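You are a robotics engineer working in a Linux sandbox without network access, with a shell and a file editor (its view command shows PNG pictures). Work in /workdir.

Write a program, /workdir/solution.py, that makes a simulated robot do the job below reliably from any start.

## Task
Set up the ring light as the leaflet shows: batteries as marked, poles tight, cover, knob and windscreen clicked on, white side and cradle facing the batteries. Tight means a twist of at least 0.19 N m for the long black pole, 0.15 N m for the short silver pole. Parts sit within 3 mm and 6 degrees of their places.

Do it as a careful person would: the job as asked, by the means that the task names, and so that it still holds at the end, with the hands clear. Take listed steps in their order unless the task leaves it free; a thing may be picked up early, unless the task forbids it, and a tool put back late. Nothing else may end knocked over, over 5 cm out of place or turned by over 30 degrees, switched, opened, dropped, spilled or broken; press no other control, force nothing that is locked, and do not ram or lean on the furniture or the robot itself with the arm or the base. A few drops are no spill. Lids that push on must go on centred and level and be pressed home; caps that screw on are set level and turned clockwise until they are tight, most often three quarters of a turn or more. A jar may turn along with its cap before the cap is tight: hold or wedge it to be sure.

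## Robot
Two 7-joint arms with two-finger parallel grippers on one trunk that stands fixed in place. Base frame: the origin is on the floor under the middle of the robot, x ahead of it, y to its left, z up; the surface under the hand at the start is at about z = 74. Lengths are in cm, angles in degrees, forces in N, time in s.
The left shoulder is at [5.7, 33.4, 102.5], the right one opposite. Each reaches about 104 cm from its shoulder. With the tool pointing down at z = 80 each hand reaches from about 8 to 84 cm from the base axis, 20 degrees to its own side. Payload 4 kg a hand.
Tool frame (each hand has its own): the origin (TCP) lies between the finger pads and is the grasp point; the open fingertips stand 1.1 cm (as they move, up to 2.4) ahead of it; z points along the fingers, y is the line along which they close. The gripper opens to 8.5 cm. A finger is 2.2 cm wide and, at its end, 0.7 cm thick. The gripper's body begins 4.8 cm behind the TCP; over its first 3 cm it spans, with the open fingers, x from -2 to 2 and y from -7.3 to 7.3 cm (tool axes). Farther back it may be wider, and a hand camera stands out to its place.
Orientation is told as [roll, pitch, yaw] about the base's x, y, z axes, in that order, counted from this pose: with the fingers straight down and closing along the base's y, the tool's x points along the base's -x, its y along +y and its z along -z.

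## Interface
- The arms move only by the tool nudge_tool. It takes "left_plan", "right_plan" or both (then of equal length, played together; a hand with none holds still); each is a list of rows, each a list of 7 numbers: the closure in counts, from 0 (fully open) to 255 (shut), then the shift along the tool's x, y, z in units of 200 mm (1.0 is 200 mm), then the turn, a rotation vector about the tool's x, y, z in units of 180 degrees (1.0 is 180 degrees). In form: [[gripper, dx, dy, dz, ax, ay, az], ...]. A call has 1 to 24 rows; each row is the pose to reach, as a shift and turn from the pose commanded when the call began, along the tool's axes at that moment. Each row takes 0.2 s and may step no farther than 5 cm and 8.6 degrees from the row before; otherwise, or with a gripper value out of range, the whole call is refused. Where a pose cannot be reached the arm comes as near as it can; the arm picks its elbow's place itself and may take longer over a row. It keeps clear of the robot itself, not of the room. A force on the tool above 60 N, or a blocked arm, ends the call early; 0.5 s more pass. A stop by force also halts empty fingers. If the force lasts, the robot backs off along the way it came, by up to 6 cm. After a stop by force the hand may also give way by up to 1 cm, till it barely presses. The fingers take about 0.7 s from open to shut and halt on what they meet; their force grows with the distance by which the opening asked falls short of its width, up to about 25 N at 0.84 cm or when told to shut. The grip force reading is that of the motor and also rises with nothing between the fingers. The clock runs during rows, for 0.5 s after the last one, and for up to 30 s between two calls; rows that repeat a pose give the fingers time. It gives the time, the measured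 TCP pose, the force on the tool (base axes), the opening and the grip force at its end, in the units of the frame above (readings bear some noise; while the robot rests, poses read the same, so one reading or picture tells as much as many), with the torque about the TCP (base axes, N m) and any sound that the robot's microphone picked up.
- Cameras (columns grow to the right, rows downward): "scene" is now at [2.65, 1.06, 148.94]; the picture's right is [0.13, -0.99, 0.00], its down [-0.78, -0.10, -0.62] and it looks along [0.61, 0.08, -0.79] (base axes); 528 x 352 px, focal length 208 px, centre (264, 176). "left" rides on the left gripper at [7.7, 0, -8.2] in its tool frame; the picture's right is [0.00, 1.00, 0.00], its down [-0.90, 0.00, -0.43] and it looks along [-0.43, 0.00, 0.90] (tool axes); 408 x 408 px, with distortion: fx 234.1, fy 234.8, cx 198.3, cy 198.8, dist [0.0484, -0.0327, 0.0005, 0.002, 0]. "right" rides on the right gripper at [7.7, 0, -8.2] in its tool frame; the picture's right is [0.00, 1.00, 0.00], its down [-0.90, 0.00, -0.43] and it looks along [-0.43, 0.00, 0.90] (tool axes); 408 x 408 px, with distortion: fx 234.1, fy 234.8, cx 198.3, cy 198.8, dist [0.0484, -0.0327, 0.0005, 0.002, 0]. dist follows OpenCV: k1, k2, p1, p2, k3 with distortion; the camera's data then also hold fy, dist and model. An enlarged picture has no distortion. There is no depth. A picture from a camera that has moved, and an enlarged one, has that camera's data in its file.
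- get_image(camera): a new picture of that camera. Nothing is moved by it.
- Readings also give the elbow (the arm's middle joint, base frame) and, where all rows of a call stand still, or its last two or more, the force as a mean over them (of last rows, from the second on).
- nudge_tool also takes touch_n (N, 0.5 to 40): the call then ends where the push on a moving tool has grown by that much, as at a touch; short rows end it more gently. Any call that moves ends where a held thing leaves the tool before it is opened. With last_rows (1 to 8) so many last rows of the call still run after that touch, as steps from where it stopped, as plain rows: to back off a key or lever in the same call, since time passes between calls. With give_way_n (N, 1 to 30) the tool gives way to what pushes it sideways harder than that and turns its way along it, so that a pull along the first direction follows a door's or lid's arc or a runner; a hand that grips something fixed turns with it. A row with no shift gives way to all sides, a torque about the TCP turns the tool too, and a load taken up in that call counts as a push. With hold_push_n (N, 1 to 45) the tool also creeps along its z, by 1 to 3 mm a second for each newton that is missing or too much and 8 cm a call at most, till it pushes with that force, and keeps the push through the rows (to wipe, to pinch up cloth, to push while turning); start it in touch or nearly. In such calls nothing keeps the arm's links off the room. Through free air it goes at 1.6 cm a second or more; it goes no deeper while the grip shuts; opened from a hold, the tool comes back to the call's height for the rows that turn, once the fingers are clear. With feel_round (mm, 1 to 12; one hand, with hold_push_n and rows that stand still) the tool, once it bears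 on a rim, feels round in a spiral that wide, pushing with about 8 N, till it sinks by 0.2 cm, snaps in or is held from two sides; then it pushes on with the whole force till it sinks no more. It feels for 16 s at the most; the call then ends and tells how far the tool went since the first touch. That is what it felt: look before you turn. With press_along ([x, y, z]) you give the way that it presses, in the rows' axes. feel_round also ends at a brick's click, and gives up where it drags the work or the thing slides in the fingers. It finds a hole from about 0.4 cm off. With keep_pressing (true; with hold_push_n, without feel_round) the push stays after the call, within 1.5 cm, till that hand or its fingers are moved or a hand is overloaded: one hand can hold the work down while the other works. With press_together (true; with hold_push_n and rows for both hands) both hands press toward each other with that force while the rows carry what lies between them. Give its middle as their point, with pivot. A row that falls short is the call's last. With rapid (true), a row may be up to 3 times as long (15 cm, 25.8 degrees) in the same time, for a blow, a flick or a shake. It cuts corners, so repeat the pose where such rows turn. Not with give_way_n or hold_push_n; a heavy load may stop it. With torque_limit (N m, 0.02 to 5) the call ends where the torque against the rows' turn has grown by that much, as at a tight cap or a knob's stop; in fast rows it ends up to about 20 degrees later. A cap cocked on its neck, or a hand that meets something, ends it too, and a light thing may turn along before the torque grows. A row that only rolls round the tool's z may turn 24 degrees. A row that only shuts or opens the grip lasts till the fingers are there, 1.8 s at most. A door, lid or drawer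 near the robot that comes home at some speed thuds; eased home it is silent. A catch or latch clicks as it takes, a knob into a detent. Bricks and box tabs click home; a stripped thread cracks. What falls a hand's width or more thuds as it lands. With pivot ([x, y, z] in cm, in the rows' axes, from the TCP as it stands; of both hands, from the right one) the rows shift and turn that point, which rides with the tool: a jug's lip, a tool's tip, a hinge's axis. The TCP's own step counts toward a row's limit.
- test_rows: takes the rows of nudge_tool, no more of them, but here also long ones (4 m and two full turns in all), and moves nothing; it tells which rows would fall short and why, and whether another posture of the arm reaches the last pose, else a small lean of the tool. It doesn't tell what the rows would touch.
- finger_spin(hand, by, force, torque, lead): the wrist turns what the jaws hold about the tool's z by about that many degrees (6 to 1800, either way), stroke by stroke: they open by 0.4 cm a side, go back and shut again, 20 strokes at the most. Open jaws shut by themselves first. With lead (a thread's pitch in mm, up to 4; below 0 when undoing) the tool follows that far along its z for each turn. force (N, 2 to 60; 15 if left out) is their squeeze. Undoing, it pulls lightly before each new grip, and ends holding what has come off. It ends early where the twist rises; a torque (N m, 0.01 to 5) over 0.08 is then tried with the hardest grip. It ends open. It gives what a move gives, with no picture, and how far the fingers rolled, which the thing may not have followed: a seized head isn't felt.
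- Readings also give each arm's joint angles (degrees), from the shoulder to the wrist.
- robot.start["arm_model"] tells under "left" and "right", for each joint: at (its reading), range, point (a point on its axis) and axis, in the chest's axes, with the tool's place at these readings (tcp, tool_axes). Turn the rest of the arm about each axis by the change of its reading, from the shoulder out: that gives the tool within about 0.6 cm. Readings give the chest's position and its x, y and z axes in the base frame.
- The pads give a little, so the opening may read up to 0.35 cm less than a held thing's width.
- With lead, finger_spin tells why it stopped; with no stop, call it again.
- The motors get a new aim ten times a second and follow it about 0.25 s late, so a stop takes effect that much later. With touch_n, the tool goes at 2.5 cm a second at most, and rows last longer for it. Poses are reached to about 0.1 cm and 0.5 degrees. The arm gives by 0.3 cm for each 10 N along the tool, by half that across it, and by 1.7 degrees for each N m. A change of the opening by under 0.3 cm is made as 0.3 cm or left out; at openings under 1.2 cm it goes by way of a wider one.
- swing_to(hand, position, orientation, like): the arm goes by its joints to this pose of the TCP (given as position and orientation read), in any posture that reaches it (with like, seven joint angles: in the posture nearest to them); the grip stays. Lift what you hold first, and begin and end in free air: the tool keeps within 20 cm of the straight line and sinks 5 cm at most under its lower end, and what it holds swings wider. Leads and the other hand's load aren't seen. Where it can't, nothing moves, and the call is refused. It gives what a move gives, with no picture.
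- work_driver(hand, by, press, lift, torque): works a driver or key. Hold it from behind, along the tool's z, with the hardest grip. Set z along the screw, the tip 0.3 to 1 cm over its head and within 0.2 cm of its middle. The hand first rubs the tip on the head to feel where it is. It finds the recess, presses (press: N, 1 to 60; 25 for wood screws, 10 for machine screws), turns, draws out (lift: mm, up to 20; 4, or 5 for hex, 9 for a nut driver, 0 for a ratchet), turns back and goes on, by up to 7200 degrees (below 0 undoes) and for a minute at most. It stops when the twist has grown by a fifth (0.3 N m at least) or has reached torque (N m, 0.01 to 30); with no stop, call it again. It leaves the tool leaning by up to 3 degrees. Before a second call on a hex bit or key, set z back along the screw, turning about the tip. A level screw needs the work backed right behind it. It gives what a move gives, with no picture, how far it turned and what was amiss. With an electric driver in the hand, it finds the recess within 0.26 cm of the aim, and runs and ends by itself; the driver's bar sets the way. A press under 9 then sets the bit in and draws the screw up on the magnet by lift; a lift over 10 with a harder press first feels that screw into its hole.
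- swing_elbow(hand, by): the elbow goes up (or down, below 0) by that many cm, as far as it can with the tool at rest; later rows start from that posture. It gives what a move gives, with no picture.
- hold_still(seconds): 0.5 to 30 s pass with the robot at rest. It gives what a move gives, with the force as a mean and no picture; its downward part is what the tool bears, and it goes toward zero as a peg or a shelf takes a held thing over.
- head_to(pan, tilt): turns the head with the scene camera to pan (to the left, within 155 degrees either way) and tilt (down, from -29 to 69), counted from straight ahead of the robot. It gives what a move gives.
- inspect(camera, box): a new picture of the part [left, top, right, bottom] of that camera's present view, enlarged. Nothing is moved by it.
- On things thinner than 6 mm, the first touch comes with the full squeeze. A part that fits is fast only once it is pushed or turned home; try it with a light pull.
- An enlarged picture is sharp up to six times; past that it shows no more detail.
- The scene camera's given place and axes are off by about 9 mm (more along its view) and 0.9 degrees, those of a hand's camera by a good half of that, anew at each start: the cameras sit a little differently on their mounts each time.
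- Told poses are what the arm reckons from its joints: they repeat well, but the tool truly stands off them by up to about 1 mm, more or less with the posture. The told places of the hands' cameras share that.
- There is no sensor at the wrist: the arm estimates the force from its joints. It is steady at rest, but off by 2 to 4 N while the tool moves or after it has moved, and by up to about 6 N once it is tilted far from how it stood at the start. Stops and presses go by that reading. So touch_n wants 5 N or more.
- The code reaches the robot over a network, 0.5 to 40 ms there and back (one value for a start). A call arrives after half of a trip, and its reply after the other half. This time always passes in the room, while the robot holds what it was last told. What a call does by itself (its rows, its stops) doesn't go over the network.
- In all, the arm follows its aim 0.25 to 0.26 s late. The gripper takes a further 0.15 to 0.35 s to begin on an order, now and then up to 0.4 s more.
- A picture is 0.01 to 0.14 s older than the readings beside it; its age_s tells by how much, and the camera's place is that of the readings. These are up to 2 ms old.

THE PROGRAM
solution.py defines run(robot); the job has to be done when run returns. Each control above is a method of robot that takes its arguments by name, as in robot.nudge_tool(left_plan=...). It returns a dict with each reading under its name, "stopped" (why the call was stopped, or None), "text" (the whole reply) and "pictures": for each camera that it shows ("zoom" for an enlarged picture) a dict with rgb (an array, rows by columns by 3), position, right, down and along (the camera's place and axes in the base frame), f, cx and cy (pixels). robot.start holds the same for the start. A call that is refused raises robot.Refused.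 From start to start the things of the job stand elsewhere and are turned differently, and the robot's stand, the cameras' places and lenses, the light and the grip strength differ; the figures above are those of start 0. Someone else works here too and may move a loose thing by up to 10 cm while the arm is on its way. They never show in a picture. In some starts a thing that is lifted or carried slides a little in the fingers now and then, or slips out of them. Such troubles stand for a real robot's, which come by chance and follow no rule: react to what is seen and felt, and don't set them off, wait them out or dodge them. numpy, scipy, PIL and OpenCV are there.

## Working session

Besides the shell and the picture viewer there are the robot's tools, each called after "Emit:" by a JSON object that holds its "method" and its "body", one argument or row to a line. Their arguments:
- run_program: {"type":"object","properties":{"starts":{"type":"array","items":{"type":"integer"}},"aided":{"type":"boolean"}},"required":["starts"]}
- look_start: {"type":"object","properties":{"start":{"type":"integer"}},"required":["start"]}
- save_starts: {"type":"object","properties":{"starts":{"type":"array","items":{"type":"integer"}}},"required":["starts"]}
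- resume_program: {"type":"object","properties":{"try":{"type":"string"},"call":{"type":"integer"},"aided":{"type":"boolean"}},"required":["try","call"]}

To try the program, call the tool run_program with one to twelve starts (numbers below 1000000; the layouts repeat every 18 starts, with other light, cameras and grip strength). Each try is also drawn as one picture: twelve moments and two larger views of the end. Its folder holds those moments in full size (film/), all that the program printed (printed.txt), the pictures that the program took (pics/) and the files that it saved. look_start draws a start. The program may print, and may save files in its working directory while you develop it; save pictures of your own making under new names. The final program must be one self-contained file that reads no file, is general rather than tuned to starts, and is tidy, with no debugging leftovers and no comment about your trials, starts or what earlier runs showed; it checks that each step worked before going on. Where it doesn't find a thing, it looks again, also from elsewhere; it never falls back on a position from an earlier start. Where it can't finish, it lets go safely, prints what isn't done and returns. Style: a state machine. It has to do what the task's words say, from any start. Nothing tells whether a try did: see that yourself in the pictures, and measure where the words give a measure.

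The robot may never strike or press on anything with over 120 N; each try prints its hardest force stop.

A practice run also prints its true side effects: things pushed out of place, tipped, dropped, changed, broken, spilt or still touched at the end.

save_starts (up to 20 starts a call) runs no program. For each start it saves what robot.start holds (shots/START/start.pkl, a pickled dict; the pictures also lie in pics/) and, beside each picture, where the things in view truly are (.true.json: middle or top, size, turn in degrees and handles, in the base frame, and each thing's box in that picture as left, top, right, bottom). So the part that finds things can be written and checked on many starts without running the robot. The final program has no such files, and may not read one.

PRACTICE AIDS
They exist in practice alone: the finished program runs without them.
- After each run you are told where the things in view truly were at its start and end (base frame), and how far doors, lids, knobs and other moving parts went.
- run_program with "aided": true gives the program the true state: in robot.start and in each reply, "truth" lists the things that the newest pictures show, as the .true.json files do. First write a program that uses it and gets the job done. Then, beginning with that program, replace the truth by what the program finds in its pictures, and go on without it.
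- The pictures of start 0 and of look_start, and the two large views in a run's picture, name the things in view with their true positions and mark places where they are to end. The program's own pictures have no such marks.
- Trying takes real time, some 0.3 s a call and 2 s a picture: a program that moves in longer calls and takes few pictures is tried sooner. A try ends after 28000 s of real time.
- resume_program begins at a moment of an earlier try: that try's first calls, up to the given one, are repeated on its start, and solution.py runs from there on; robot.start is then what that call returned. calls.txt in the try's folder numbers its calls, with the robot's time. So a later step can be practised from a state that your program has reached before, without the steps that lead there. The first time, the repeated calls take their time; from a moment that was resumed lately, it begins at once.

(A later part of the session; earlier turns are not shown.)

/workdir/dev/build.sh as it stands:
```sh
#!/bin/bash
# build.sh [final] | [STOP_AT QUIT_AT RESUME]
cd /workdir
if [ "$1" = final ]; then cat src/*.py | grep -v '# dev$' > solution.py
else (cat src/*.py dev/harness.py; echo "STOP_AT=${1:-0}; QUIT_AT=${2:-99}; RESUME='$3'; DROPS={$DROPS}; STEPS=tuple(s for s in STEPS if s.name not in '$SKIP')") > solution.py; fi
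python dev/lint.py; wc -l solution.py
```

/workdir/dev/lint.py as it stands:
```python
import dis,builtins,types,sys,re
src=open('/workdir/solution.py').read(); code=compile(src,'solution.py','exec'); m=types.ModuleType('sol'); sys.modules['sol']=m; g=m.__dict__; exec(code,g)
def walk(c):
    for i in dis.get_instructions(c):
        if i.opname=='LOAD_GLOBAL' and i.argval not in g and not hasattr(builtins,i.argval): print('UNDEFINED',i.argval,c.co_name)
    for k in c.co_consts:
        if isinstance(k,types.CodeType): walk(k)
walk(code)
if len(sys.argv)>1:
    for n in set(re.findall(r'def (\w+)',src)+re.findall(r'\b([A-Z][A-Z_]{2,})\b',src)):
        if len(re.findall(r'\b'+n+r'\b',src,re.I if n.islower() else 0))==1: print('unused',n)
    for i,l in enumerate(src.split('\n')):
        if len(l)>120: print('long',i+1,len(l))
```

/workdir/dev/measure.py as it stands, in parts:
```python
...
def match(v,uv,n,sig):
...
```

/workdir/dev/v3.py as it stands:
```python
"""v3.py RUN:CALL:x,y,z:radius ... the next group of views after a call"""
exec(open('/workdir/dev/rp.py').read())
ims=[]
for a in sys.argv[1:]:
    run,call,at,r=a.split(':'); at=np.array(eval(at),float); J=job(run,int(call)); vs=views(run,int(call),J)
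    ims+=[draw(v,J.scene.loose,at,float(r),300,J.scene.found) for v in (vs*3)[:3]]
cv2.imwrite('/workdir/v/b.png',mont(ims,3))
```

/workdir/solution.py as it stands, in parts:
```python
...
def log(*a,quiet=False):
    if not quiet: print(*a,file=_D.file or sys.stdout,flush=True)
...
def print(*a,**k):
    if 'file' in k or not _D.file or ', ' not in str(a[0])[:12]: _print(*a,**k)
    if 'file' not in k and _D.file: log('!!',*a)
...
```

Emit:
{"method": "run_program", "body": {
  "starts": [100,101,102,103,104,105]
}}

```text
start 100: the program ran to its end; ended at 922 s after 570 calls; force stops 0; side effects: none; picture: runs/031_start100/film.png
truly, at the start (base frame, cm): ring light foot middle [54.5, 1.9, 77.8], turned 99.0 degrees; crossbar middle [62.5, 26.5, 76.3], turned -90.0 degrees; small light ring middle [63.1, -26.9, 84.4], turned -90.0 degrees; phone cradle middle [51.3, -31.4, 79.6], turned -90.0 degrees; microphone middle [45.0, -21.8, 78.2], turned 154.0 degrees; battery middle [57.5, 42.9, 74.7], turned 159.0 degrees; battery middle [42.9, 43.7, 74.7], turned 41.0 degrees; battery middle [67.7, 15.3, 74.7], turned -91.0 degrees; battery cover middle [51.5, 19.5, 76.7], turned -90.0 degrees; dimmer knob middle [54.9, 25.8, 76.0], turned 66.0 degrees; long black pole middle [72.5, -29.2, 75.2], turned 83.0 degrees; short silver pole middle [53.6, -11.6, 78.6], turned 14.0 degrees; foam windscreen middle [53.3, -20.9, 77.0], turned -22.0 degrees; ring parts board middle [56.6, -23.9, 75.5], turned -90.0 degrees; battery parts board middle [56.0, 26.5, 74.9], turned -90.0 degrees
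truly, at the end (base frame, cm): ring light foot middle [54.3, 1.9, 77.8], turned 99.0 degrees; crossbar middle [48.9, 1.1, 79.8], turned -82.0 degrees; small light ring middle [48.9, 1.1, 101.5], turned 99.0 degrees; phone cradle middle [50.7, -9.2, 83.5], turned 98.0 degrees; microphone middle [47.3, 11.5, 83.2], turned -172.0 degrees; battery middle [57.6, -0.1, 76.3], turned 99.0 degrees; battery middle [60.6, 0.4, 76.3], turned 99.0 degrees; battery middle [54.7, -0.5, 76.3], turned 99.0 degrees; battery cover middle [57.7, -0.1, 77.2], turned -81.0 degrees; dimmer knob middle [58.1, 7.1, 76.8], turned 37.0 degrees; long black pole middle [48.9, 1.1, 84.4], turned 57.0 degrees; short silver pole middle [48.9, 1.1, 90.7], turned 23.0 degrees; foam windscreen middle [47.3, 11.5, 87.1], turned -54.0 degrees; battery parts board middle [56.0, 26.5, 74.9], turned -90.0 degrees; ring parts board middle [56.6, -23.9, 75.5], turned -90.0 degrees
The ring light is set up.

start 101: the program ran to its end; ended at 971 s after 567 calls; force stops 0; side effects: none; picture: runs/031_start101/film.png
truly, at the start (base frame, cm): ring light foot middle [64.7, 2.8, 77.8], turned 1.0 degrees; crossbar middle [77.5, 23.6, 76.3], turned 91.0 degrees; small light ring middle [76.6, -26.0, 84.4], turned -93.0 degrees; phone cradle middle [64.6, -29.8, 79.6], turned -93.0 degrees; microphone middle [73.8, -5.5, 75.0], turned -4.0 degrees; battery middle [71.7, 29.8, 75.8], turned -21.0 degrees; battery middle [65.8, 27.2, 75.8], turned 119.0 degrees; battery cover middle [66.1, 20.1, 76.7], turned -93.0 degrees; long black pole middle [71.9, -28.5, 79.3], turned 131.0 degrees; short silver pole middle [82.1, -23.4, 77.5], turned -167.0 degrees; foam windscreen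 middle [71.9, -22.7, 77.0], turned -24.0 degrees; ring parts board middle [70.3, -22.6, 75.5], turned -93.0 degrees; battery parts board middle [70.9, 26.9, 74.9], turned -93.0 degrees
truly, at the end (base frame, cm): ring light foot middle [64.7, 2.8, 77.8], turned 1.0 degrees; crossbar middle [64.6, 8.3, 79.8], turned -179.0 degrees; small light ring middle [64.6, 8.3, 101.5], turned 1.0 degrees; phone cradle middle [54.1, 7.8, 83.5], turned 1.0 degrees; microphone middle [75.1, 8.4, 83.2], turned -179.0 degrees; battery middle [62.2, 2.8, 76.4], turned 1.0 degrees; battery middle [62.3, -3.3, 76.3], turned 1.0 degrees; battery cover middle [62.2, -0.2, 77.2], turned -179.0 degrees; dimmer knob middle [69.3, -1.6, 76.8], turned -124.0 degrees; long black pole middle [64.6, 8.3, 84.4], turned 106.0 degrees; short silver pole middle [64.6, 8.3, 90.7], turned -123.0 degrees; foam windscreen middle [75.1, 8.4, 87.1], turned -58.0 degrees
The ring light is set up.

start 102: the program ran to its end; ended at 1195 s after 739 calls; force stops 0; side effects: none; picture: runs/031_start102/film.png
truly, at the start (base frame, cm): ring light foot middle [63.5, 12.0, 77.8], turned -90.0 degrees; crossbar middle [66.3, 41.3, 76.3], turned 87.0 degrees; small light ring middle [68.4, -16.9, 84.4], turned -77.0 degrees; phone cradle middle [57.9, -23.8, 79.6], turned -77.0 degrees; microphone middle [63.1, -18.7, 79.3], turned 135.0 degrees; battery middle [74.2, 37.7, 74.7], turned -73.0 degrees; battery middle [53.0, 52.1, 74.7], turned 134.0 degrees; battery middle [72.7, 27.8, 75.4], turned -22.0 degrees; battery cover middle [52.7, 25.3, 76.7], turned 100.0 degrees; dimmer knob middle [59.1, 50.6, 75.2], turned -18.0 degrees; long black pole middle [57.8, 2.4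, 76.3], turned 46.0 degrees; short silver pole middle [57.7, -8.9, 78.6], turned -133.0 degrees; foam windscreen middle [75.3, -8.9, 75.7], turned 82.0 degrees; ring parts board middle [61.4, -15.4, 75.5], turned -77.0 degrees; battery parts board middle [61.0, 35.8, 74.9], turned -91.0 degrees
truly, at the end (base frame, cm): ring light foot middle [63.5, 12.0, 77.8], turned -90.0 degrees; crossbar middle [69.1, 12.0, 79.8], turned -90.0 degrees; small light ring middle [69.0, 11.9, 101.5], turned -91.0 degrees; phone cradle middle [68.8, 22.5, 83.5], turned -90.0 degrees; microphone middle [69.0, 1.5, 83.2], turned -180.0 degrees; battery middle [57.5, 14.5, 76.3], turned -91.0 degrees; battery middle [63.6, 14.5, 76.3], turned -90.0 degrees; battery middle [60.5, 14.5, 76.4], turned -91.0 degrees; battery cover middle [60.5, 14.5, 77.2], turned 90.0 degrees; dimmer knob middle [59.1, 7.5, 76.8], turned 167.0 degrees; long black pole middle [69.0, 12.0, 84.4], turned 61.0 degrees; short silver pole middle [69.0, 12.0, 90.7], turned -79.0 degrees; foam windscreen middle [69.0, 1.5, 87.1], turned -113.0 degrees; ring parts board middle [61.4, -15.4, 75.5], turned -77.0 degrees
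The ring light is set up.

start 103: the program ran to its end; ended at 856 s after 513 calls; force stops 0; side effects: none; picture: runs/031_start103/film.png
truly, at the start (base frame, cm): ring light foot middle [68.5, -3.0, 77.8], turned -90.0 degrees; crossbar middle [74.8, 21.1, 76.3], turned -83.0 degrees; small light ring middle [74.0, -29.3, 84.4], turned -83.0 degrees; phone cradle middle [62.8, -35.1, 79.6], turned -83.0 degrees; microphone middle [69.5, -18.8, 79.3], turned -26.0 degrees; battery middle [55.1, 30.9, 75.3], turned 154.0 degrees; battery middle [57.8, 22.0, 75.8], turned 115.0 degrees; battery middle [68.8, 22.8, 75.8], turned -94.0 degrees; battery cover middle [59.7, 13.3, 76.7], turned 70.0 degrees; dimmer knob middle [62.7, 34.1, 74.9], turned 108.0 degrees; long black pole middle [57.1, -45.5, 75.2], turned -18.0 degrees; short silver pole middle [72.3, -14.0, 78.6], turned -118.0 degrees; foam windscreen middle [53.7, -17.0, 76.4], turned -91.0 degrees; battery parts board middle [68.4, 20.3, 74.9], turned -83.0 degrees; ring parts board middle [67.2, -27.0, 75.5], turned -83.0 degrees
truly, at the end (base frame, cm): ring light foot middle [63.9, -4.7, 77.8], turned -91.0 degrees; crossbar middle [69.4, -4.7, 79.8], turned -91.0 degrees; small light ring middle [69.4, -4.7, 101.5], turned -91.0 degrees; phone cradle middle [69.2, 5.8, 83.5], turned -90.0 degrees; microphone middle [69.2, -15.2, 83.2], turned 89.0 degrees; battery middle [57.9, -2.1, 76.3], turned -90.0 degrees; battery middle [60.9, -2.1, 76.4], turned -91.0 degrees; battery middle [63.9, -2.2, 76.3], turned -91.0 degrees; battery cover middle [60.9, -2.1, 77.2], turned 89.0 degrees; dimmer knob middle [59.4, -9.1, 76.8], turned 142.0 degrees; long black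 pole middle [69.4, -4.7, 84.4], turned 83.0 degrees; short silver pole middle [69.4, -4.7, 90.7], turned -116.0 degrees; foam windscreen middle [69.2, -15.2, 87.1], turned 24.0 degrees
The ring light is set up.

start 104: the program ran to its end; ended at 848 s after 533 calls; force stops 0; side effects: none; picture: runs/031_start104/film.png
truly, at the start (base frame, cm): ring light foot middle [63.5, 12.0, 77.8], turned -90.0 degrees; crossbar middle [71.4, 33.8, 76.3], turned -94.0 degrees; small light ring middle [70.0, -16.7, 84.4], turned -95.0 degrees; phone cradle middle [57.8, -20.2, 79.6], turned -95.0 degrees; microphone middle [67.1, 0.8, 78.2], turned 164.0 degrees; battery middle [60.3, 37.1, 75.8], turned -57.0 degrees; battery middle [60.5, 48.0, 75.8], turned 10.0 degrees; battery middle [66.4, 47.3, 75.8], turned -80.0 degrees; battery cover middle [54.4, 26.6, 76.7], turned 130.0 degrees; dimmer knob middle [65.8, 38.4, 76.0], turned -160.0 degrees; long black pole middle [62.4, -11.6, 79.3], turned 99.0 degrees; short silver pole middle [54.8, -3.2, 78.6], turned 171.0 degrees; foam windscreen middle [49.1, -30.9, 75.7], turned 80.0 degrees; battery parts board middle [61.1, 35.6, 74.9], turned -91.0 degrees; ring parts board middle [63.7, -13.2, 75.5], turned -95.0 degrees
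truly, at the end (base frame, cm): ring light foot middle [63.5, 12.0, 77.8], turned -90.0 degrees; crossbar middle [69.0, 11.9, 79.8], turned 90.0 degrees; small light ring middle [69.0, 12.0, 101.5], turned -90.0 degrees; phone cradle middle [68.7, 22.5, 83.5], turned -90.0 degrees; microphone middle [69.0, 1.4, 83.2], turned -90.0 degrees; battery middle [57.5, 14.5, 76.3], turned -91.0 degrees; battery middle [60.5, 14.5, 76.3], turned -90.0 degrees; battery middle [63.5, 14.5, 76.3], turned -90.0 degrees; battery cover middle [60.5, 14.5, 77.2], turned 90.0 degrees; dimmer knob middle [59.0, 7.5, 76.8], turned 174.0 degrees; long black pole middle [69.0, 12.0, 84.4], turned 118.0 degrees; short silver pole middle [69.0, 12.0, 90.7], turned -179.0 degrees; foam windscreen middle [69.0, 1.4, 87.1], turned -112.0 degrees; battery parts board middle [61.1, 35.6, 74.9], turned -91.0 degrees
The ring light is set up.

start 105: the program ran to its end; ended at 922 s after 560 calls; force stops 0; side effects: none; picture: runs/031_start105/film.png
truly, at the start (base frame, cm): ring light foot middle [58.5, 7.0, 77.8], turned -90.0 degrees; crossbar middle [62.9, 40.6, 76.3], turned 86.0 degrees; small light ring middle [65.4, -18.5, 84.4], turned -83.0 degrees; phone cradle middle [54.2, -24.4, 79.6], turned -83.0 degrees; microphone middle [53.7, -7.3, 79.3], turned 10.0 degrees; battery middle [61.6, 20.7, 75.8], turned 113.0 degrees; battery middle [50.2, 47.4, 74.7], turned -130.0 degrees; battery middle [47.4, 49.1, 74.7], turned 8.0 degrees; battery cover middle [52.9, 23.0, 76.7], turned -9.0 degrees; dimmer knob middle [44.1, 18.9, 75.4], turned -93.0 degrees; long black pole middle [60.5, -34.5, 75.3], turned 16.0 degrees; short silver pole middle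 [58.6, -24.3, 78.6], turned -10.0 degrees; foam windscreen middle [44.5, -19.6, 75.7], turned 107.0 degrees; ring parts board middle [58.6, -16.3, 75.5], turned -83.0 degrees; battery parts board middle [56.0, 31.3, 74.9], turned -91.0 degrees
truly, at the end (base frame, cm): ring light foot middle [58.4, 6.9, 77.8], turned -89.0 degrees; crossbar middle [63.9, 6.9, 79.8], turned -89.0 degrees; small light ring middle [63.9, 7.0, 101.5], turned -90.0 degrees; phone cradle middle [63.5, 17.4, 83.5], turned -89.0 degrees; microphone middle [64.0, -3.6, 83.2], turned 0.0 degrees; battery middle [58.4, 9.4, 76.3], turned -89.0 degrees; battery middle [55.4, 9.3, 76.3], turned -90.0 degrees; battery middle [52.4, 9.3, 76.4], turned -90.0 degrees; battery cover middle [55.4, 9.3, 77.2], turned 91.0 degrees; dimmer knob middle [54.0, 2.3, 76.8], turned -71.0 degrees; long black pole middle [63.9, 7.0, 84.4], turned 48.0 degrees; short silver pole middle [63.9, 7.0, 90.7], turned -139.0 degrees; foam windscreen middle [64.0, -3.6, 87.1], turned -84.0 degrees; battery parts board middle [56.0, 31.3, 74.9], turned -91.0 degrees; ring parts board middle [58.6, -16.3, 75.5], turned -83.0 degrees
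The ring light is set up.
```

```bash
cd /workdir; dev/build.sh final; cp solution.py v/solution_031.py; grep -n '!!\|thud\|FELT\|crack' runs/031_*/log.txt | cut -c1-200; grep -n "touch_n': 9}.*stopped" runs/031_*/log.txt | cut -c1-200; grep -c snap runs/031_*/log.txt; grep -h 'finge' runs/031_*/log.txt | grep -i 'twist' | cut -c1-60 | awk '{print $5,$6}' | tr '\n' ' '; python - <<'E'
import glob,re
import numpy as np
for f in sorted(glob.glob('runs/031_*/log.txt')):
    st=''
    for l in open(f):
        if l.startswith('ALIGN'): st=l.split(' t=')[0]
        m=re.match(r'\s+held ([\d.]+) .*in hand \[(.*?)\] \[(.*?)\]',l)
        if m:
            b=float(m[1]); d=np.array(m[2].split(),float); a=np.array(m[3].split(),float)
            if np.linalg.norm(d)>0.8 or abs(a).max()>9 or b<0.42: print(f[5:-8],st,b,d,a)
E
```

```text
2492 solution.py
runs/031_start100/log.txt:279:  FELT height -0.02
runs/031_start100/log.txt:655:!! The ring light is set up.
runs/031_start101/log.txt:645:!! The ring light is set up.
runs/031_start102/log.txt:260:  FELT height 1.03
runs/031_start102/log.txt:290:  FELT height 1.15
runs/031_start102/log.txt:314:  FELT height 1.07
runs/031_start102/log.txt:316:!! lower, knob: the knob does not go in
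runs/031_start102/log.txt:379:  FELT height 0.98
runs/031_start102/log.txt:421:  FELT height 1.10
runs/031_start102/log.txt:463:  FELT height 1.09
runs/031_start102/log.txt:465:!! lower, knob: the knob does not go in
runs/031_start102/log.txt:890:!! The ring light is set up.
runs/031_start103/log.txt:559:!! The ring light is set up.
runs/031_start104/log.txt:122:  FELT height 0.29
runs/031_start104/log.txt:617:!! The ring light is set up.
runs/031_start105/log.txt:124:  FELT height 0.79
runs/031_start105/log.txt:160:  FELT height 0.63
runs/031_start105/log.txt:461:  FELT height 0.27
runs/031_start105/log.txt:644:!! The ring light is set up.
runs/031_start100/log.txt:6
runs/031_start101/log.txt:6
runs/031_start102/log.txt:6
runs/031_start103/log.txt:6
runs/031_start104/log.txt:6
runs/031_start105/log.txt:6
{'torque': 0.31} {'torque': 0.31} {'torque': 0.34} {'torque': 0.34} {'torque': 0.27} {'torque': 0.26} {'torque': 0.34} {'torque': 0.34} {'torque': 0.34} {'torque': 0.34} {'torque': 0.24} {'torque': 0.25} 031_start100 ALIGN cradle call 434 0.66 [-0.01  0.17  2.17] [ 0.7 -0.1 -0.2]
031_start101 ALIGN microphone call 438 0.72 [0.06 0.61 0.09] [ 13.5  -0.1 -13.4]
031_start101 ALIGN microphone call 438 0.65 [ 0.08 -0.63  0.06] [-14.2   0.3  14.4]
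031_start102 ALIGN knob call 252 0.38 [-0.2  -0.02  0.25] [-0.2 -1.3  0.4]
031_start102 ALIGN knob call 352 0.55 [-0.99  0.04  0.99] [-0.1  4.3  0.2]
031_start102 ALIGN windscreen call 657 0.62 [-0.42 -0.   -0.07] [ 0.1 11.5 -0.4]
031_start105 ALIGN battery call 82 0.41 [ 0.12  0.03 -0.3 ] [ 0.4 -0.2 -0.1]
031_start105 ALIGN battery call 108 0.5 [0.05 0.05 0.02] [  0.2 -14.8  -1.7]
```

```bash
cd /workdir && sed -n 212,540p runs/031_start102/log.txt | grep -v 'slips\|#[0-9]* nudge [lr][0-9]* t=[0-9]*  \|assembly' | cut -c1-190
```

```text
  seated? 0.62 n240 0.07 0.5 [-0.02 -0.02  0.07] [ 0.1  0.4 -0.3] [60.49 14.54 77.31] yaw -90.4 tilt 0.3
CHOOSE knob call 178 t=246 real 631
  plan knob left final=True cost 5.1 w 2.4 tilt 45>45 grip [ 1.69 -0.02  2.18] pick [58.69 49.41 76.89] put [59.29  9.2  78.13]
APPROACH knob call 180 t=246 real 639
  adopt knob [0.66 0.66 0.65 0.62 0.61] [59.05 50.66 75.21] yaw -107.1 tilt 96.1
  moved 0.20 6.7
CHOOSE knob call 186 t=258 real 652
  plan knob left final=True cost 5.4 w 2.4 tilt 51>45 grip [ 1.69 -0.02  2.18] pick [58.64 49.26 76.75] put [59.29  9.2  78.13]
APPROACH knob call 186 t=258 real 664
  adopt knob [0.73 0.69 0.66 0.65 0.64] [59.11 50.64 75.21] yaw -106.8 tilt 96.1
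  moved 0.06 0.2
GRIP knob call 191 t=268 real 672
      #192 nudge l11 t=271 {'touch_n': 7.0} [58.79 49.23 76.72] F [-2.  -1.5  3.3] w 8.47 0.0   
CARRY knob call 194 t=275 real 681
ALIGN knob call 197 t=280 real 690
    held 0.57 [59.15  7.62 80.23] yaw -90.1 tilt 1.1 in hand [-0.04  0.1  -0.21] [ 0.1 -0.9 -0.2]
    has_grip gap 0.06 [0.1]
  align 1.36 1.0 [-0.16 -0.1  -1.35]
      #201 nudge l3 t=283 {'touch_n': 9} [59.2   9.04 80.09] F [-0.8 -1.3  3.3] w 2.32 25.4   
    held 0.49 [59.05  7.61 78.82] yaw -89.8 tilt 0.8 in hand [ 0.16  0.05 -0.02] [ 0.  -0.5  0.1]
  align 0.12 0.7 [-0.05 -0.1   0.06]
      #205 nudge l1 t=285 {'touch_n': 9} [59.22  8.98 80.08] F [1.6 0.1 0.8] w 2.32 25.1   
    held 0.53 [59.08  7.51 78.8 ] yaw -90.3 tilt 0.7 in hand [-0.08  0.01  0.03] [ 0.2  0.7 -0.1]
  align 0.08 0.8 [-0.06  0.05  0.03]
      #209 nudge l1 t=288 {'touch_n': 9} [59.13  9.01 80.17] F [1.1 1.9 1.7] w 2.32 24.9   
LOWER knob call 209 t=288 real 711
      #210 nudge l8 t=290 {'touch_n': 7.0} [59.11  9.04 79.2 ] F [1.6 0.9 4.2] w 2.32 24.9   stopped in row 6 (left hand): TOUCH
      #211 nudge l5 t=291 {'touch_n': 7.0} [59.12  9.06 79.2 ] F [ 1.2 -0.3  3.7] w 2.32 24.8   stopped in row 3 (left hand): TOUCH
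  height 1.09
      #212 nudge l8 t=293 {'hold_push_n': 8.7} [59.12  9.05 79.19] F [0.  0.3 9. ] w 2.32 24.7   
  height 1.09
      #214 nudge l8 t=311 {'hold_push_n': 11.7, 'feel_round': 4} [59.    9.17 79.13] F [ 0.  -1.9 11.1] w 2.32 24.4   
  FELT height 1.03
ALIGN knob call 216 t=313 real 770
    held 0.54 [58.79  7.96 79.95] yaw -92.1 tilt 4.6 in hand [ 0.09 -0.04 -0.04] [ 0.  -4.6 -0. ]
    has_grip gap 0.07 [0.09]
  align 1.13 4.5 [ 0.19 -0.52 -0.99]
      #220 nudge l3 t=315 {'touch_n': 9} [59.31  8.88 80.16] F [0.2 1.3 4.1] w 2.32 25.3   
    held 0.5 [59.05  7.42 78.94] yaw -90.0 tilt 0.8 in hand [-0.13 -0.02 -0.  ] [ 0.2  0.8 -0.1]
    has_grip gap -0.01 [0.08]
  align 0.18 0.9 [-0.05  0.14 -0.11]
      #224 nudge l1 t=317 {'touch_n': 9} [59.24  9.02 80.06] F [1.  0.5 3.3] w 2.32 24.7   
    held 0.5 [58.97  7.54 78.86] yaw -90.2 tilt 0.7 in hand [0.01 0.01 0.01] [ 0.1 -0.1 -0.1]
    has_grip gap -0.00 [0.08]
  align 0.02 0.6 [ 0.02 -0.01 -0.  ]
      #228 nudge l1 t=320 {'touch_n': 9} [59.23  9.02 80.07] F [ 1.7 -1.2  2.6] w 2.32 25.2   
LOWER knob call 228 t=320 real 785
      #229 nudge l8 t=321 {'touch_n': 7.0} [59.28  9.01 79.28] F [-0.3  1.2  4.4] w 2.32 24.9   stopped in row 5 (left hand): TOUCH
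      #230 nudge l6 t=322 {'touch_n': 7.0} [59.26  9.04 79.27] F [0.4 2.2 5.1] w 2.32 25.5   stopped in row 3 (left hand): TOUCH
  height 1.22
      #231 nudge l8 t=325 {'hold_push_n': 9.6} [59.28  9.   79.27] F [-1.4  2.  10.2] w 2.32 24.7   
  height 1.21
      #233 nudge l8 t=342 {'hold_push_n': 12.6, 'feel_round': 4} [59.41  8.94 79.21] F [0.  2.  8.5] w 2.32 24.6   
  FELT height 1.15
ALIGN knob call 235 t=345 real 836
    held 0.54 [58.96  7.33 79.81] yaw -91.0 tilt 2.3 in hand [-0.    0.04 -0.05] [ 0.2  2.2 -0. ]
    has_grip gap -0.02 [0.08]
  align 1.06 2.4 [ 0.04  0.25 -1.02]
      #239 nudge l3 t=348 {'touch_n': 9} [59.23  9.01 80.07] F [ 0.8 -0.8  2.7] w 2.32 24.8   
    held 0.52 [58.97  7.54 78.85] yaw -90.4 tilt 1.0 in hand [-0.02 -0.01  0.05] [0.1 1.  0.2]
    has_grip gap 0.02 [0.08]
  align 0.04 1.1 [ 0.03  0.02 -0.03]
      #243 nudge l1 t=350 {'touch_n': 9} [59.29  9.06 80.08] F [ 1.6 -0.9  1.3] w 2.32 24.7   
LOWER knob call 243 t=350 real 847
      #244 nudge l8 t=351 {'touch_n': 7.0} [59.3   9.07 79.14] F [0.1 0.2 4.6] w 2.32 25.0   stopped in row 6 (left hand): TOUCH
      #245 nudge l5 t=353 {'touch_n': 7.0} [59.29  9.05 79.15] F [1.3 0.3 2.2] w 2.32 24.7   stopped in row 3 (left hand): TOUCH
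  height 1.11
      #246 nudge l8 t=355 {'hold_push_n': 8.3} [59.3   9.06 79.14] F [-1.8  1.9  8.4] w 2.32 24.8   
  height 1.11
      #248 nudge l8 t=372 {'hold_push_n': 11.3, 'feel_round': 4} [59.15  9.04 79.1 ] F [ 1.9 -2.8 10.8] w 2.32 25.1   
  FELT height 1.07
!! lower, knob: the knob does not go in
RECOVER knob call 250 t=375 real 896
CARRY knob call 250 t=375 real 896
ALIGN knob call 252 t=380 real 903
    held 0.38 [59.26 50.67 77.96] yaw -107.1 tilt 94.8 in hand [-0.2  -0.02  0.25] [-0.2 -1.3  0.4]
  align 0.99 1.3 [-0.15 -0.06 -0.98]
      #256 nudge l2 t=381 {'touch_n': 9} [58.72 49.25 78.64] F [-0.7 -0.7  2.3] w 2.32 24.2   
LOWER knob call 256 t=381 real 907
      #257 nudge l7 t=383 {'touch_n': 7.0} [58.75 49.24 76.73] F [-1.3 -0.7  7.3] w 2.32 24.9   
  height -0.16
RELEASE knob call 257 t=383 real 909
CHOOSE knob call 259 t=386 real 913
  plan knob left final=True cost 6.0 w 2.4 tilt 51>45 grip [-1.66  0.29  2.18] pick [58.7  49.25 76.75] put [59.27  9.2  78.13]
APPROACH knob call 261 t=386 real 919
  adopt knob [0.74 0.69 0.65 0.65 0.46] [59.07 50.82 75.21] yaw -106.9 tilt 96.0
  moved 0.18 0.0
GRIP knob call 266 t=393 real 925
      #267 nudge l12 t=397 {'touch_n': 7.0} [58.67 49.42 76.72] F [-1.5 -0.6  2.7] w 8.4 0.0   
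CARRY knob call 269 t=401 real 932
ALIGN knob call 272 t=407 real 941
    held 0.55 [58.99  7.72 80.23] yaw -89.9 tilt 1.5 in hand [ 0.03  0.1  -0.24] [ 0.2 -1.5 -0.3]
    has_grip gap -0.02 [0.12]
  align 1.37 1.4 [ 0.01 -0.22 -1.35]
      #276 nudge l3 t=410 {'touch_n': 9} [59.11  9.03 79.91] F [ 0.9 -0.8  2.7] w 2.36 24.9   
    held 0.56 [58.96  7.58 78.71] yaw -90.2 tilt 0.5 in hand [ 0.08 -0.01  0.02] [ 0.1 -0.1  0.1]
    has_grip gap 0.04 [0.11]
  align 0.16 0.3 [ 0.05 -0.05  0.14]
      #280 nudge l1 t=412 {'touch_n': 9} [59.28  8.92 80.06] F [-1.9  0.9  0.8] w 2.36 25.6   
    held 0.52 [59.12  7.5  78.85] yaw -90.3 tilt 0.7 in hand [-0.   -0.01 -0.01] [ 0.1  0.3 -0. ]
    has_grip gap 0.04 [0.12]
  align 0.13 0.7 [-0.12  0.05 -0.01]
      #284 nudge l1 t=414 {'touch_n': 9} [59.09  9.02 80.05] F [ 0.9 -0.9  1.6] w 2.36 24.8   
    held 0.53 [58.96  7.57 78.84] yaw -90.0 tilt 1.1 in hand [-0.03  0.03  0.01] [ 0.1  1.  -0.1]
    has_grip gap 0.03 [0.13]
  align 0.06 1.2 [ 0.06 -0.01 -0.02]
      #288 nudge l1 t=416 {'touch_n': 9} [59.13  8.99 80.03] F [ 2.2 -0.1  0.6] w 2.36 24.6   
LOWER knob call 288 t=416 real 963
      #289 nudge l8 t=418 {'touch_n': 7.0} [59.16  9.03 79.1 ] F [-1.   0.8  5. ] w 2.36 24.8   stopped in row 6 (left hand): TOUCH
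      #290 nudge l5 t=419 {'touch_n': 7.0} [59.15  9.02 79.1 ] F [-1.   0.6  4.4] w 2.36 25.2   stopped in row 3 (left hand): TOUCH
  height 1.08
      #291 nudge l8 t=421 {'hold_push_n': 7.6} [59.16  9.01 79.1 ] F [-1.6  1.   7.8] w 2.36 24.5   
  height 1.08
      #293 nudge l8 t=439 {'hold_push_n': 10.6, 'feel_round': 4} [59.1   9.13 78.99] F [ 0.3 -4.2  7.7] w 2.36 24.6   
  FELT height 0.98
ALIGN knob call 296 t=442 real 1003
    held 0.55 [58.86  7.96 80.16] yaw -91.8 tilt 1.4 in hand [-0.04 -0.01 -0.07] [ 0.3 -0.9 -0.5]
    has_grip gap -0.08 [0.1]
  align 1.37 1.3 [ 0.13 -0.45 -1.28]
      #300 nudge l3 t=445 {'touch_n': 9} [59.24  8.93 79.93] F [-0.2 -1.2  2. ] w 2.36 25.2   
    held 0.45 [59.04  7.45 78.86] yaw -90.0 tilt 2.5 in hand [ 0.03 -0.    0.02] [ 0.3 -2.2 -0.3]
    has_grip gap -0.09 [0.09]
  align 0.08 2.4 [-0.05  0.04  0.05]
      #304 nudge l1 t=447 {'touch_n': 9} [59.12  9.01 80.01] F [1.6 0.4 1.6] w 2.36 24.8   
    held 0.48 [58.95  7.55 78.93] yaw -90.1 tilt 2.3 in hand [ 0.02  0.02 -0.  ] [ 0.4 -2.5 -0.3]
    has_grip gap -0.13 [0.08]
  align 0.08 2.1 [ 0.06 -0.04 -0.02]
      #308 nudge l1 t=450 {'touch_n': 9} [59.21  8.91 79.98] F [-0.5  0.3  0.1] w 2.36 25.0   
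    held 0.52 [59.04  7.49 78.86] yaw -90.0 tilt 2.0 in hand [-0.08 -0.02 -0.03] [-0.   2.1 -0. ]
    has_grip gap -0.17 [0.09]
  align 0.13 2.1 [-0.01  0.11 -0.07]
      #312 nudge l1 t=452 {'touch_n': 9} [59.2   9.   79.96] F [1.1 0.9 0.1] w 2.36 24.8   
    held 0.48 [59.04  7.56 78.85] yaw -90.3 tilt 0.7 in hand [0.06 0.03 0.02] [ 0.4 -0.1 -0.2]
    has_grip gap -0.14 [0.09]
  align 0.04 0.5 [-0.03 -0.03  0.  ]
      #316 nudge l1 t=454 {'touch_n': 9} [59.2   9.04 79.95] F [0.3 0.5 1.1] w 2.36 25.1   
LOWER knob call 316 t=454 real 1030
      #317 nudge l8 t=455 {'touch_n': 7.0} [59.17  9.05 79.13] F [1.7 2.2 3. ] w 2.36 25.3   stopped in row 6 (left hand): TOUCH
      #318 nudge l5 t=456 {'touch_n': 7.0} [59.18  9.04 79.13] F [2.3 0.9 2.3] w 2.36 24.9   stopped in row 3 (left hand): TOUCH
  height 1.17
      #319 nudge l8 t=458 {'hold_push_n': 8.1} [59.19  9.03 79.12] F [1.1 2.  7.9] w 2.36 24.5   
  height 1.16
      #321 nudge l8 t=476 {'hold_push_n': 11.1, 'feel_round': 4} [59.08  8.94 79.04] F [-0.6 -0.3 10.1] w 2.36 25.3   
  FELT height 1.10
ALIGN knob call 323 t=479 real 1070
    held 0.59 [58.96  7.86 79.92] yaw -89.2 tilt 2.4 in hand [-0.06 -0.   -0.05] [-0.   2.5  0.1]
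    has_grip gap -0.18 [0.13]
  align 1.17 2.4 [ 0.07 -0.26 -1.14]
      #327 nudge l3 t=481 {'touch_n': 9} [59.08  8.98 79.86] F [0.8 0.  2.4] w 2.36 25.0   
    held 0.49 [58.97  7.53 78.85] yaw -90.2 tilt 4.9 in hand [0.12 0.02 0.02] [ 0.2 -5.  -0.3]
    has_grip gap -0.16 [0.08]
  align 0.15 4.8 [ 0.03 -0.08  0.12]
      #331 nudge l1 t=483 {'touch_n': 9} [59.19  8.85 80.1 ] F [1.7 0.9 1.8] w 2.36 24.6   
    held 0.53 [59.04  7.48 78.98] yaw -90.0 tilt 3.9 in hand [-0.15 -0.05 -0.02] [ 0.1  4.2 -0.1]
    has_grip gap -0.23 [0.12]
  align 0.29 4.0 [-0.01  0.16 -0.24]
      #335 nudge l1 t=485 {'touch_n': 9} [59.19  9.13 79.84] F [1.4 1.3 1.9] w 2.36 24.8   
    held 0.5 [59.02  7.58 78.89] yaw -90.4 tilt 5.5 in hand [0.04 0.02 0.06] [ 0.3 -5.3 -0.2]
    has_grip gap -0.23 [0.08]
  align 0.17 5.4 [-0.03 -0.14  0.09]
      #339 nudge l1 t=487 {'touch_n': 9} [59.09  8.98 79.87] F [-0.9  0.7  1.8] w 2.36 24.7   
    held 0.5 [58.95  7.58 78.76] yaw -90.0 tilt 4.1 in hand [-0.07  0.02 -0.05] [ 0.3  4.2 -0.4]
    has_grip gap -0.28 [0.11]
  align 0.09 4.2 [ 0.07  0.05 -0.03]
      #343 nudge l1 t=489 {'touch_n': 9} [59.18  8.93 79.9 ] F [1.  0.3 3.2] w 2.36 24.7   
LOWER knob call 343 t=489 real 1092
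      #344 nudge l8 t=490 {'touch_n': 7.0} [59.21  8.99 79.07] F [1.1 0.2 4.9] w 2.36 24.9   stopped in row 5 (left hand): TOUCH
      #345 nudge l6 t=492 {'touch_n': 7.0} [59.18  9.01 79.07] F [ 0.4 -0.1  4.8] w 2.36 24.4   stopped in row 4 (left hand): TOUCH
  height 1.22
      #346 nudge l8 t=494 {'hold_push_n': 10.2} [59.2   8.99 79.06] F [-0.5  0.1  9.1] w 2.36 25.1   
  height 1.22
      #348 nudge l8 t=512 {'hold_push_n': 13.2, 'feel_round': 4} [58.81  9.53 78.91] F [-3.2 -5.1 13. ] w 2.36 24.5   
  FELT height 1.09
!! lower, knob: the knob does not go in
RECOVER knob call 350 t=514 real 1129
CARRY knob call 350 t=514 real 1129
ALIGN knob call 352 t=518 real 1136
    held 0.55 [59.23 51.09 76.97] yaw -107.5 tilt 100.3 in hand [-0.99  0.04  0.99] [-0.1  4.3  0.2]
  align 0.19 4.3 [-0.09 -0.09  0.14]
      #356 nudge l1 t=520 {'touch_n': 9} [58.65 49.65 79.74] F [-0.9 -1.3  1.4] w 2.36 25.1   
LOWER knob call 356 t=520 real 1140
      #357 nudge l7 t=522 {'touch_n': 7.0} [58.63 49.6  77.59] F [-1.   1.4  3.5] w 2.36 24.4   
      #358 nudge l6 t=524 {'touch_n': 7.0} [58.62 49.56 76.72] F [-2.4 -1.3  4. ] w 2.36 24.2   stopped in row 6 (left hand): TOUCH
  height -1.25
RELEASE knob call 358 t=524 real 1144
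CHOOSE knob call 360 t=527 real 1147
  plan knob left final=True cost 5.8 w 2.4 tilt 51>45 grip [-1.66  0.27  2.18] pick [58.67 49.43 76.75] put [59.24  9.23 78.12]
APPROACH knob call 362 t=527 real 1155
  adopt knob [0.75 0.7  0.7  0.66 0.63] [58.96 50.71 75.2 ] yaw 70.0 tilt 90.0
  moved 2.67 177.8
    has_grip gap 0.04 [inf]
CHOOSE knob call 367 t=535 real 1162
  plan knob left final=True cost 5.2 w 2.4 tilt 47>45 grip [-1.68  0.17  2.18] pick [59.01 52.06 76.83] put [59.24  9.23 78.12]
APPROACH knob call 367 t=535 real 1169
  adopt knob [0.62 0.59 0.56 0.55 0.55] [58.96 50.97 75.17] yaw 71.9 tilt 90.0
  moved 0.27 1.9
GRIP knob call 373 t=549 real 1180
      #376 nudge l11 t=553 {'touch_n': 7.0} [59.02 52.32 76.8 ] F [0.5 0.9 4.2] w 8.44 0.0   
CARRY knob call 378 t=556 real 1185
ALIGN knob call 381 t=562 real 1192
    held 0.7 [59.2   7.45 79.95] yaw -89.8 tilt 2.3 in hand [-0.15 -0.03  0.15] [-0.   2.1 -0.1]
  align 1.07 2.2 [-0.19  0.04 -1.05]
      #385 nudge l3 t=565 {'touch_n': 9} [59.09  9.16 80.4 ] F [ 1.5 -0.2  3.1] w 2.47 24.8   
    held 0.71 [58.96  7.55 78.87] yaw -90.3 tilt 0.7 in hand [ 0.01 -0.01 -0.02] [-0.  -0.9 -0. ]
  align 0.09 0.8 [ 0.07  0.01 -0.05]
      #389 nudge l1 t=568 {'touch_n': 9} [59.2   9.19 80.28] F [ 1.6 -0.7  3.5] w 2.47 24.4   
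LOWER knob call 389 t=568 real 1203
      #390 nudge l8 t=570 {'touch_n': 7.0} [59.15  9.13 78.43] F [1.  1.1 8.8] w 2.47 24.8   
  height 0.09
      #391 nudge l8 t=572 {'hold_push_n': 30.5} [59.16  9.14 77.95] F [-7.4  3.9 30.5] w 2.47 24.7 snap  
  height -0.37 1
RELEASE knob call 393 t=573 real 1210
CHECK knob call 395 t=577 real 1212
  seated? 0.80 n72 0.10 0.3 [ 0.03 -0.02 -0.09] [0.3 0.1 0.1] [59.02  7.52 76.75] yaw -89.9 tilt 0.2
CHOOSE crossbar call 398 t=577 real 1214
    review board 0.1 62
    review crossbar 0.25 153
  plan crossbar left final=True cost 0.5 w 2.8 tilt 0>0 grip [-0.    0.    2.59] pick [66.32 41.34 77.73] put [69.06 12.05 81.2 ]
APPROACH crossbar call 400 t=577 real 1217
  adopt crossbar [0.73 0.73 0.68 0.68 0.47] [66.94 40.14 76.38] yaw 84.7 tilt 0.0
  moved 1.35 2.4
CHOOSE crossbar call 407 t=589 real 1227
  plan crossbar left final=True cost 0.5 w 2.8 tilt 0>0 grip [0.   0.   2.59] pick [66.94 40.14 77.77] put [69.06 12.05 81.2 ]
APPROACH crossbar call 407 t=589 real 1227
```

```bash
cd /workdir && python dev/v3.py 031_start102:186:59.1,50.6,75.2:3 031_start102:201:59.05,7.6,78.8:3 031_start102:367:59,50.9,75.2:3
```

```text
(no output)
```

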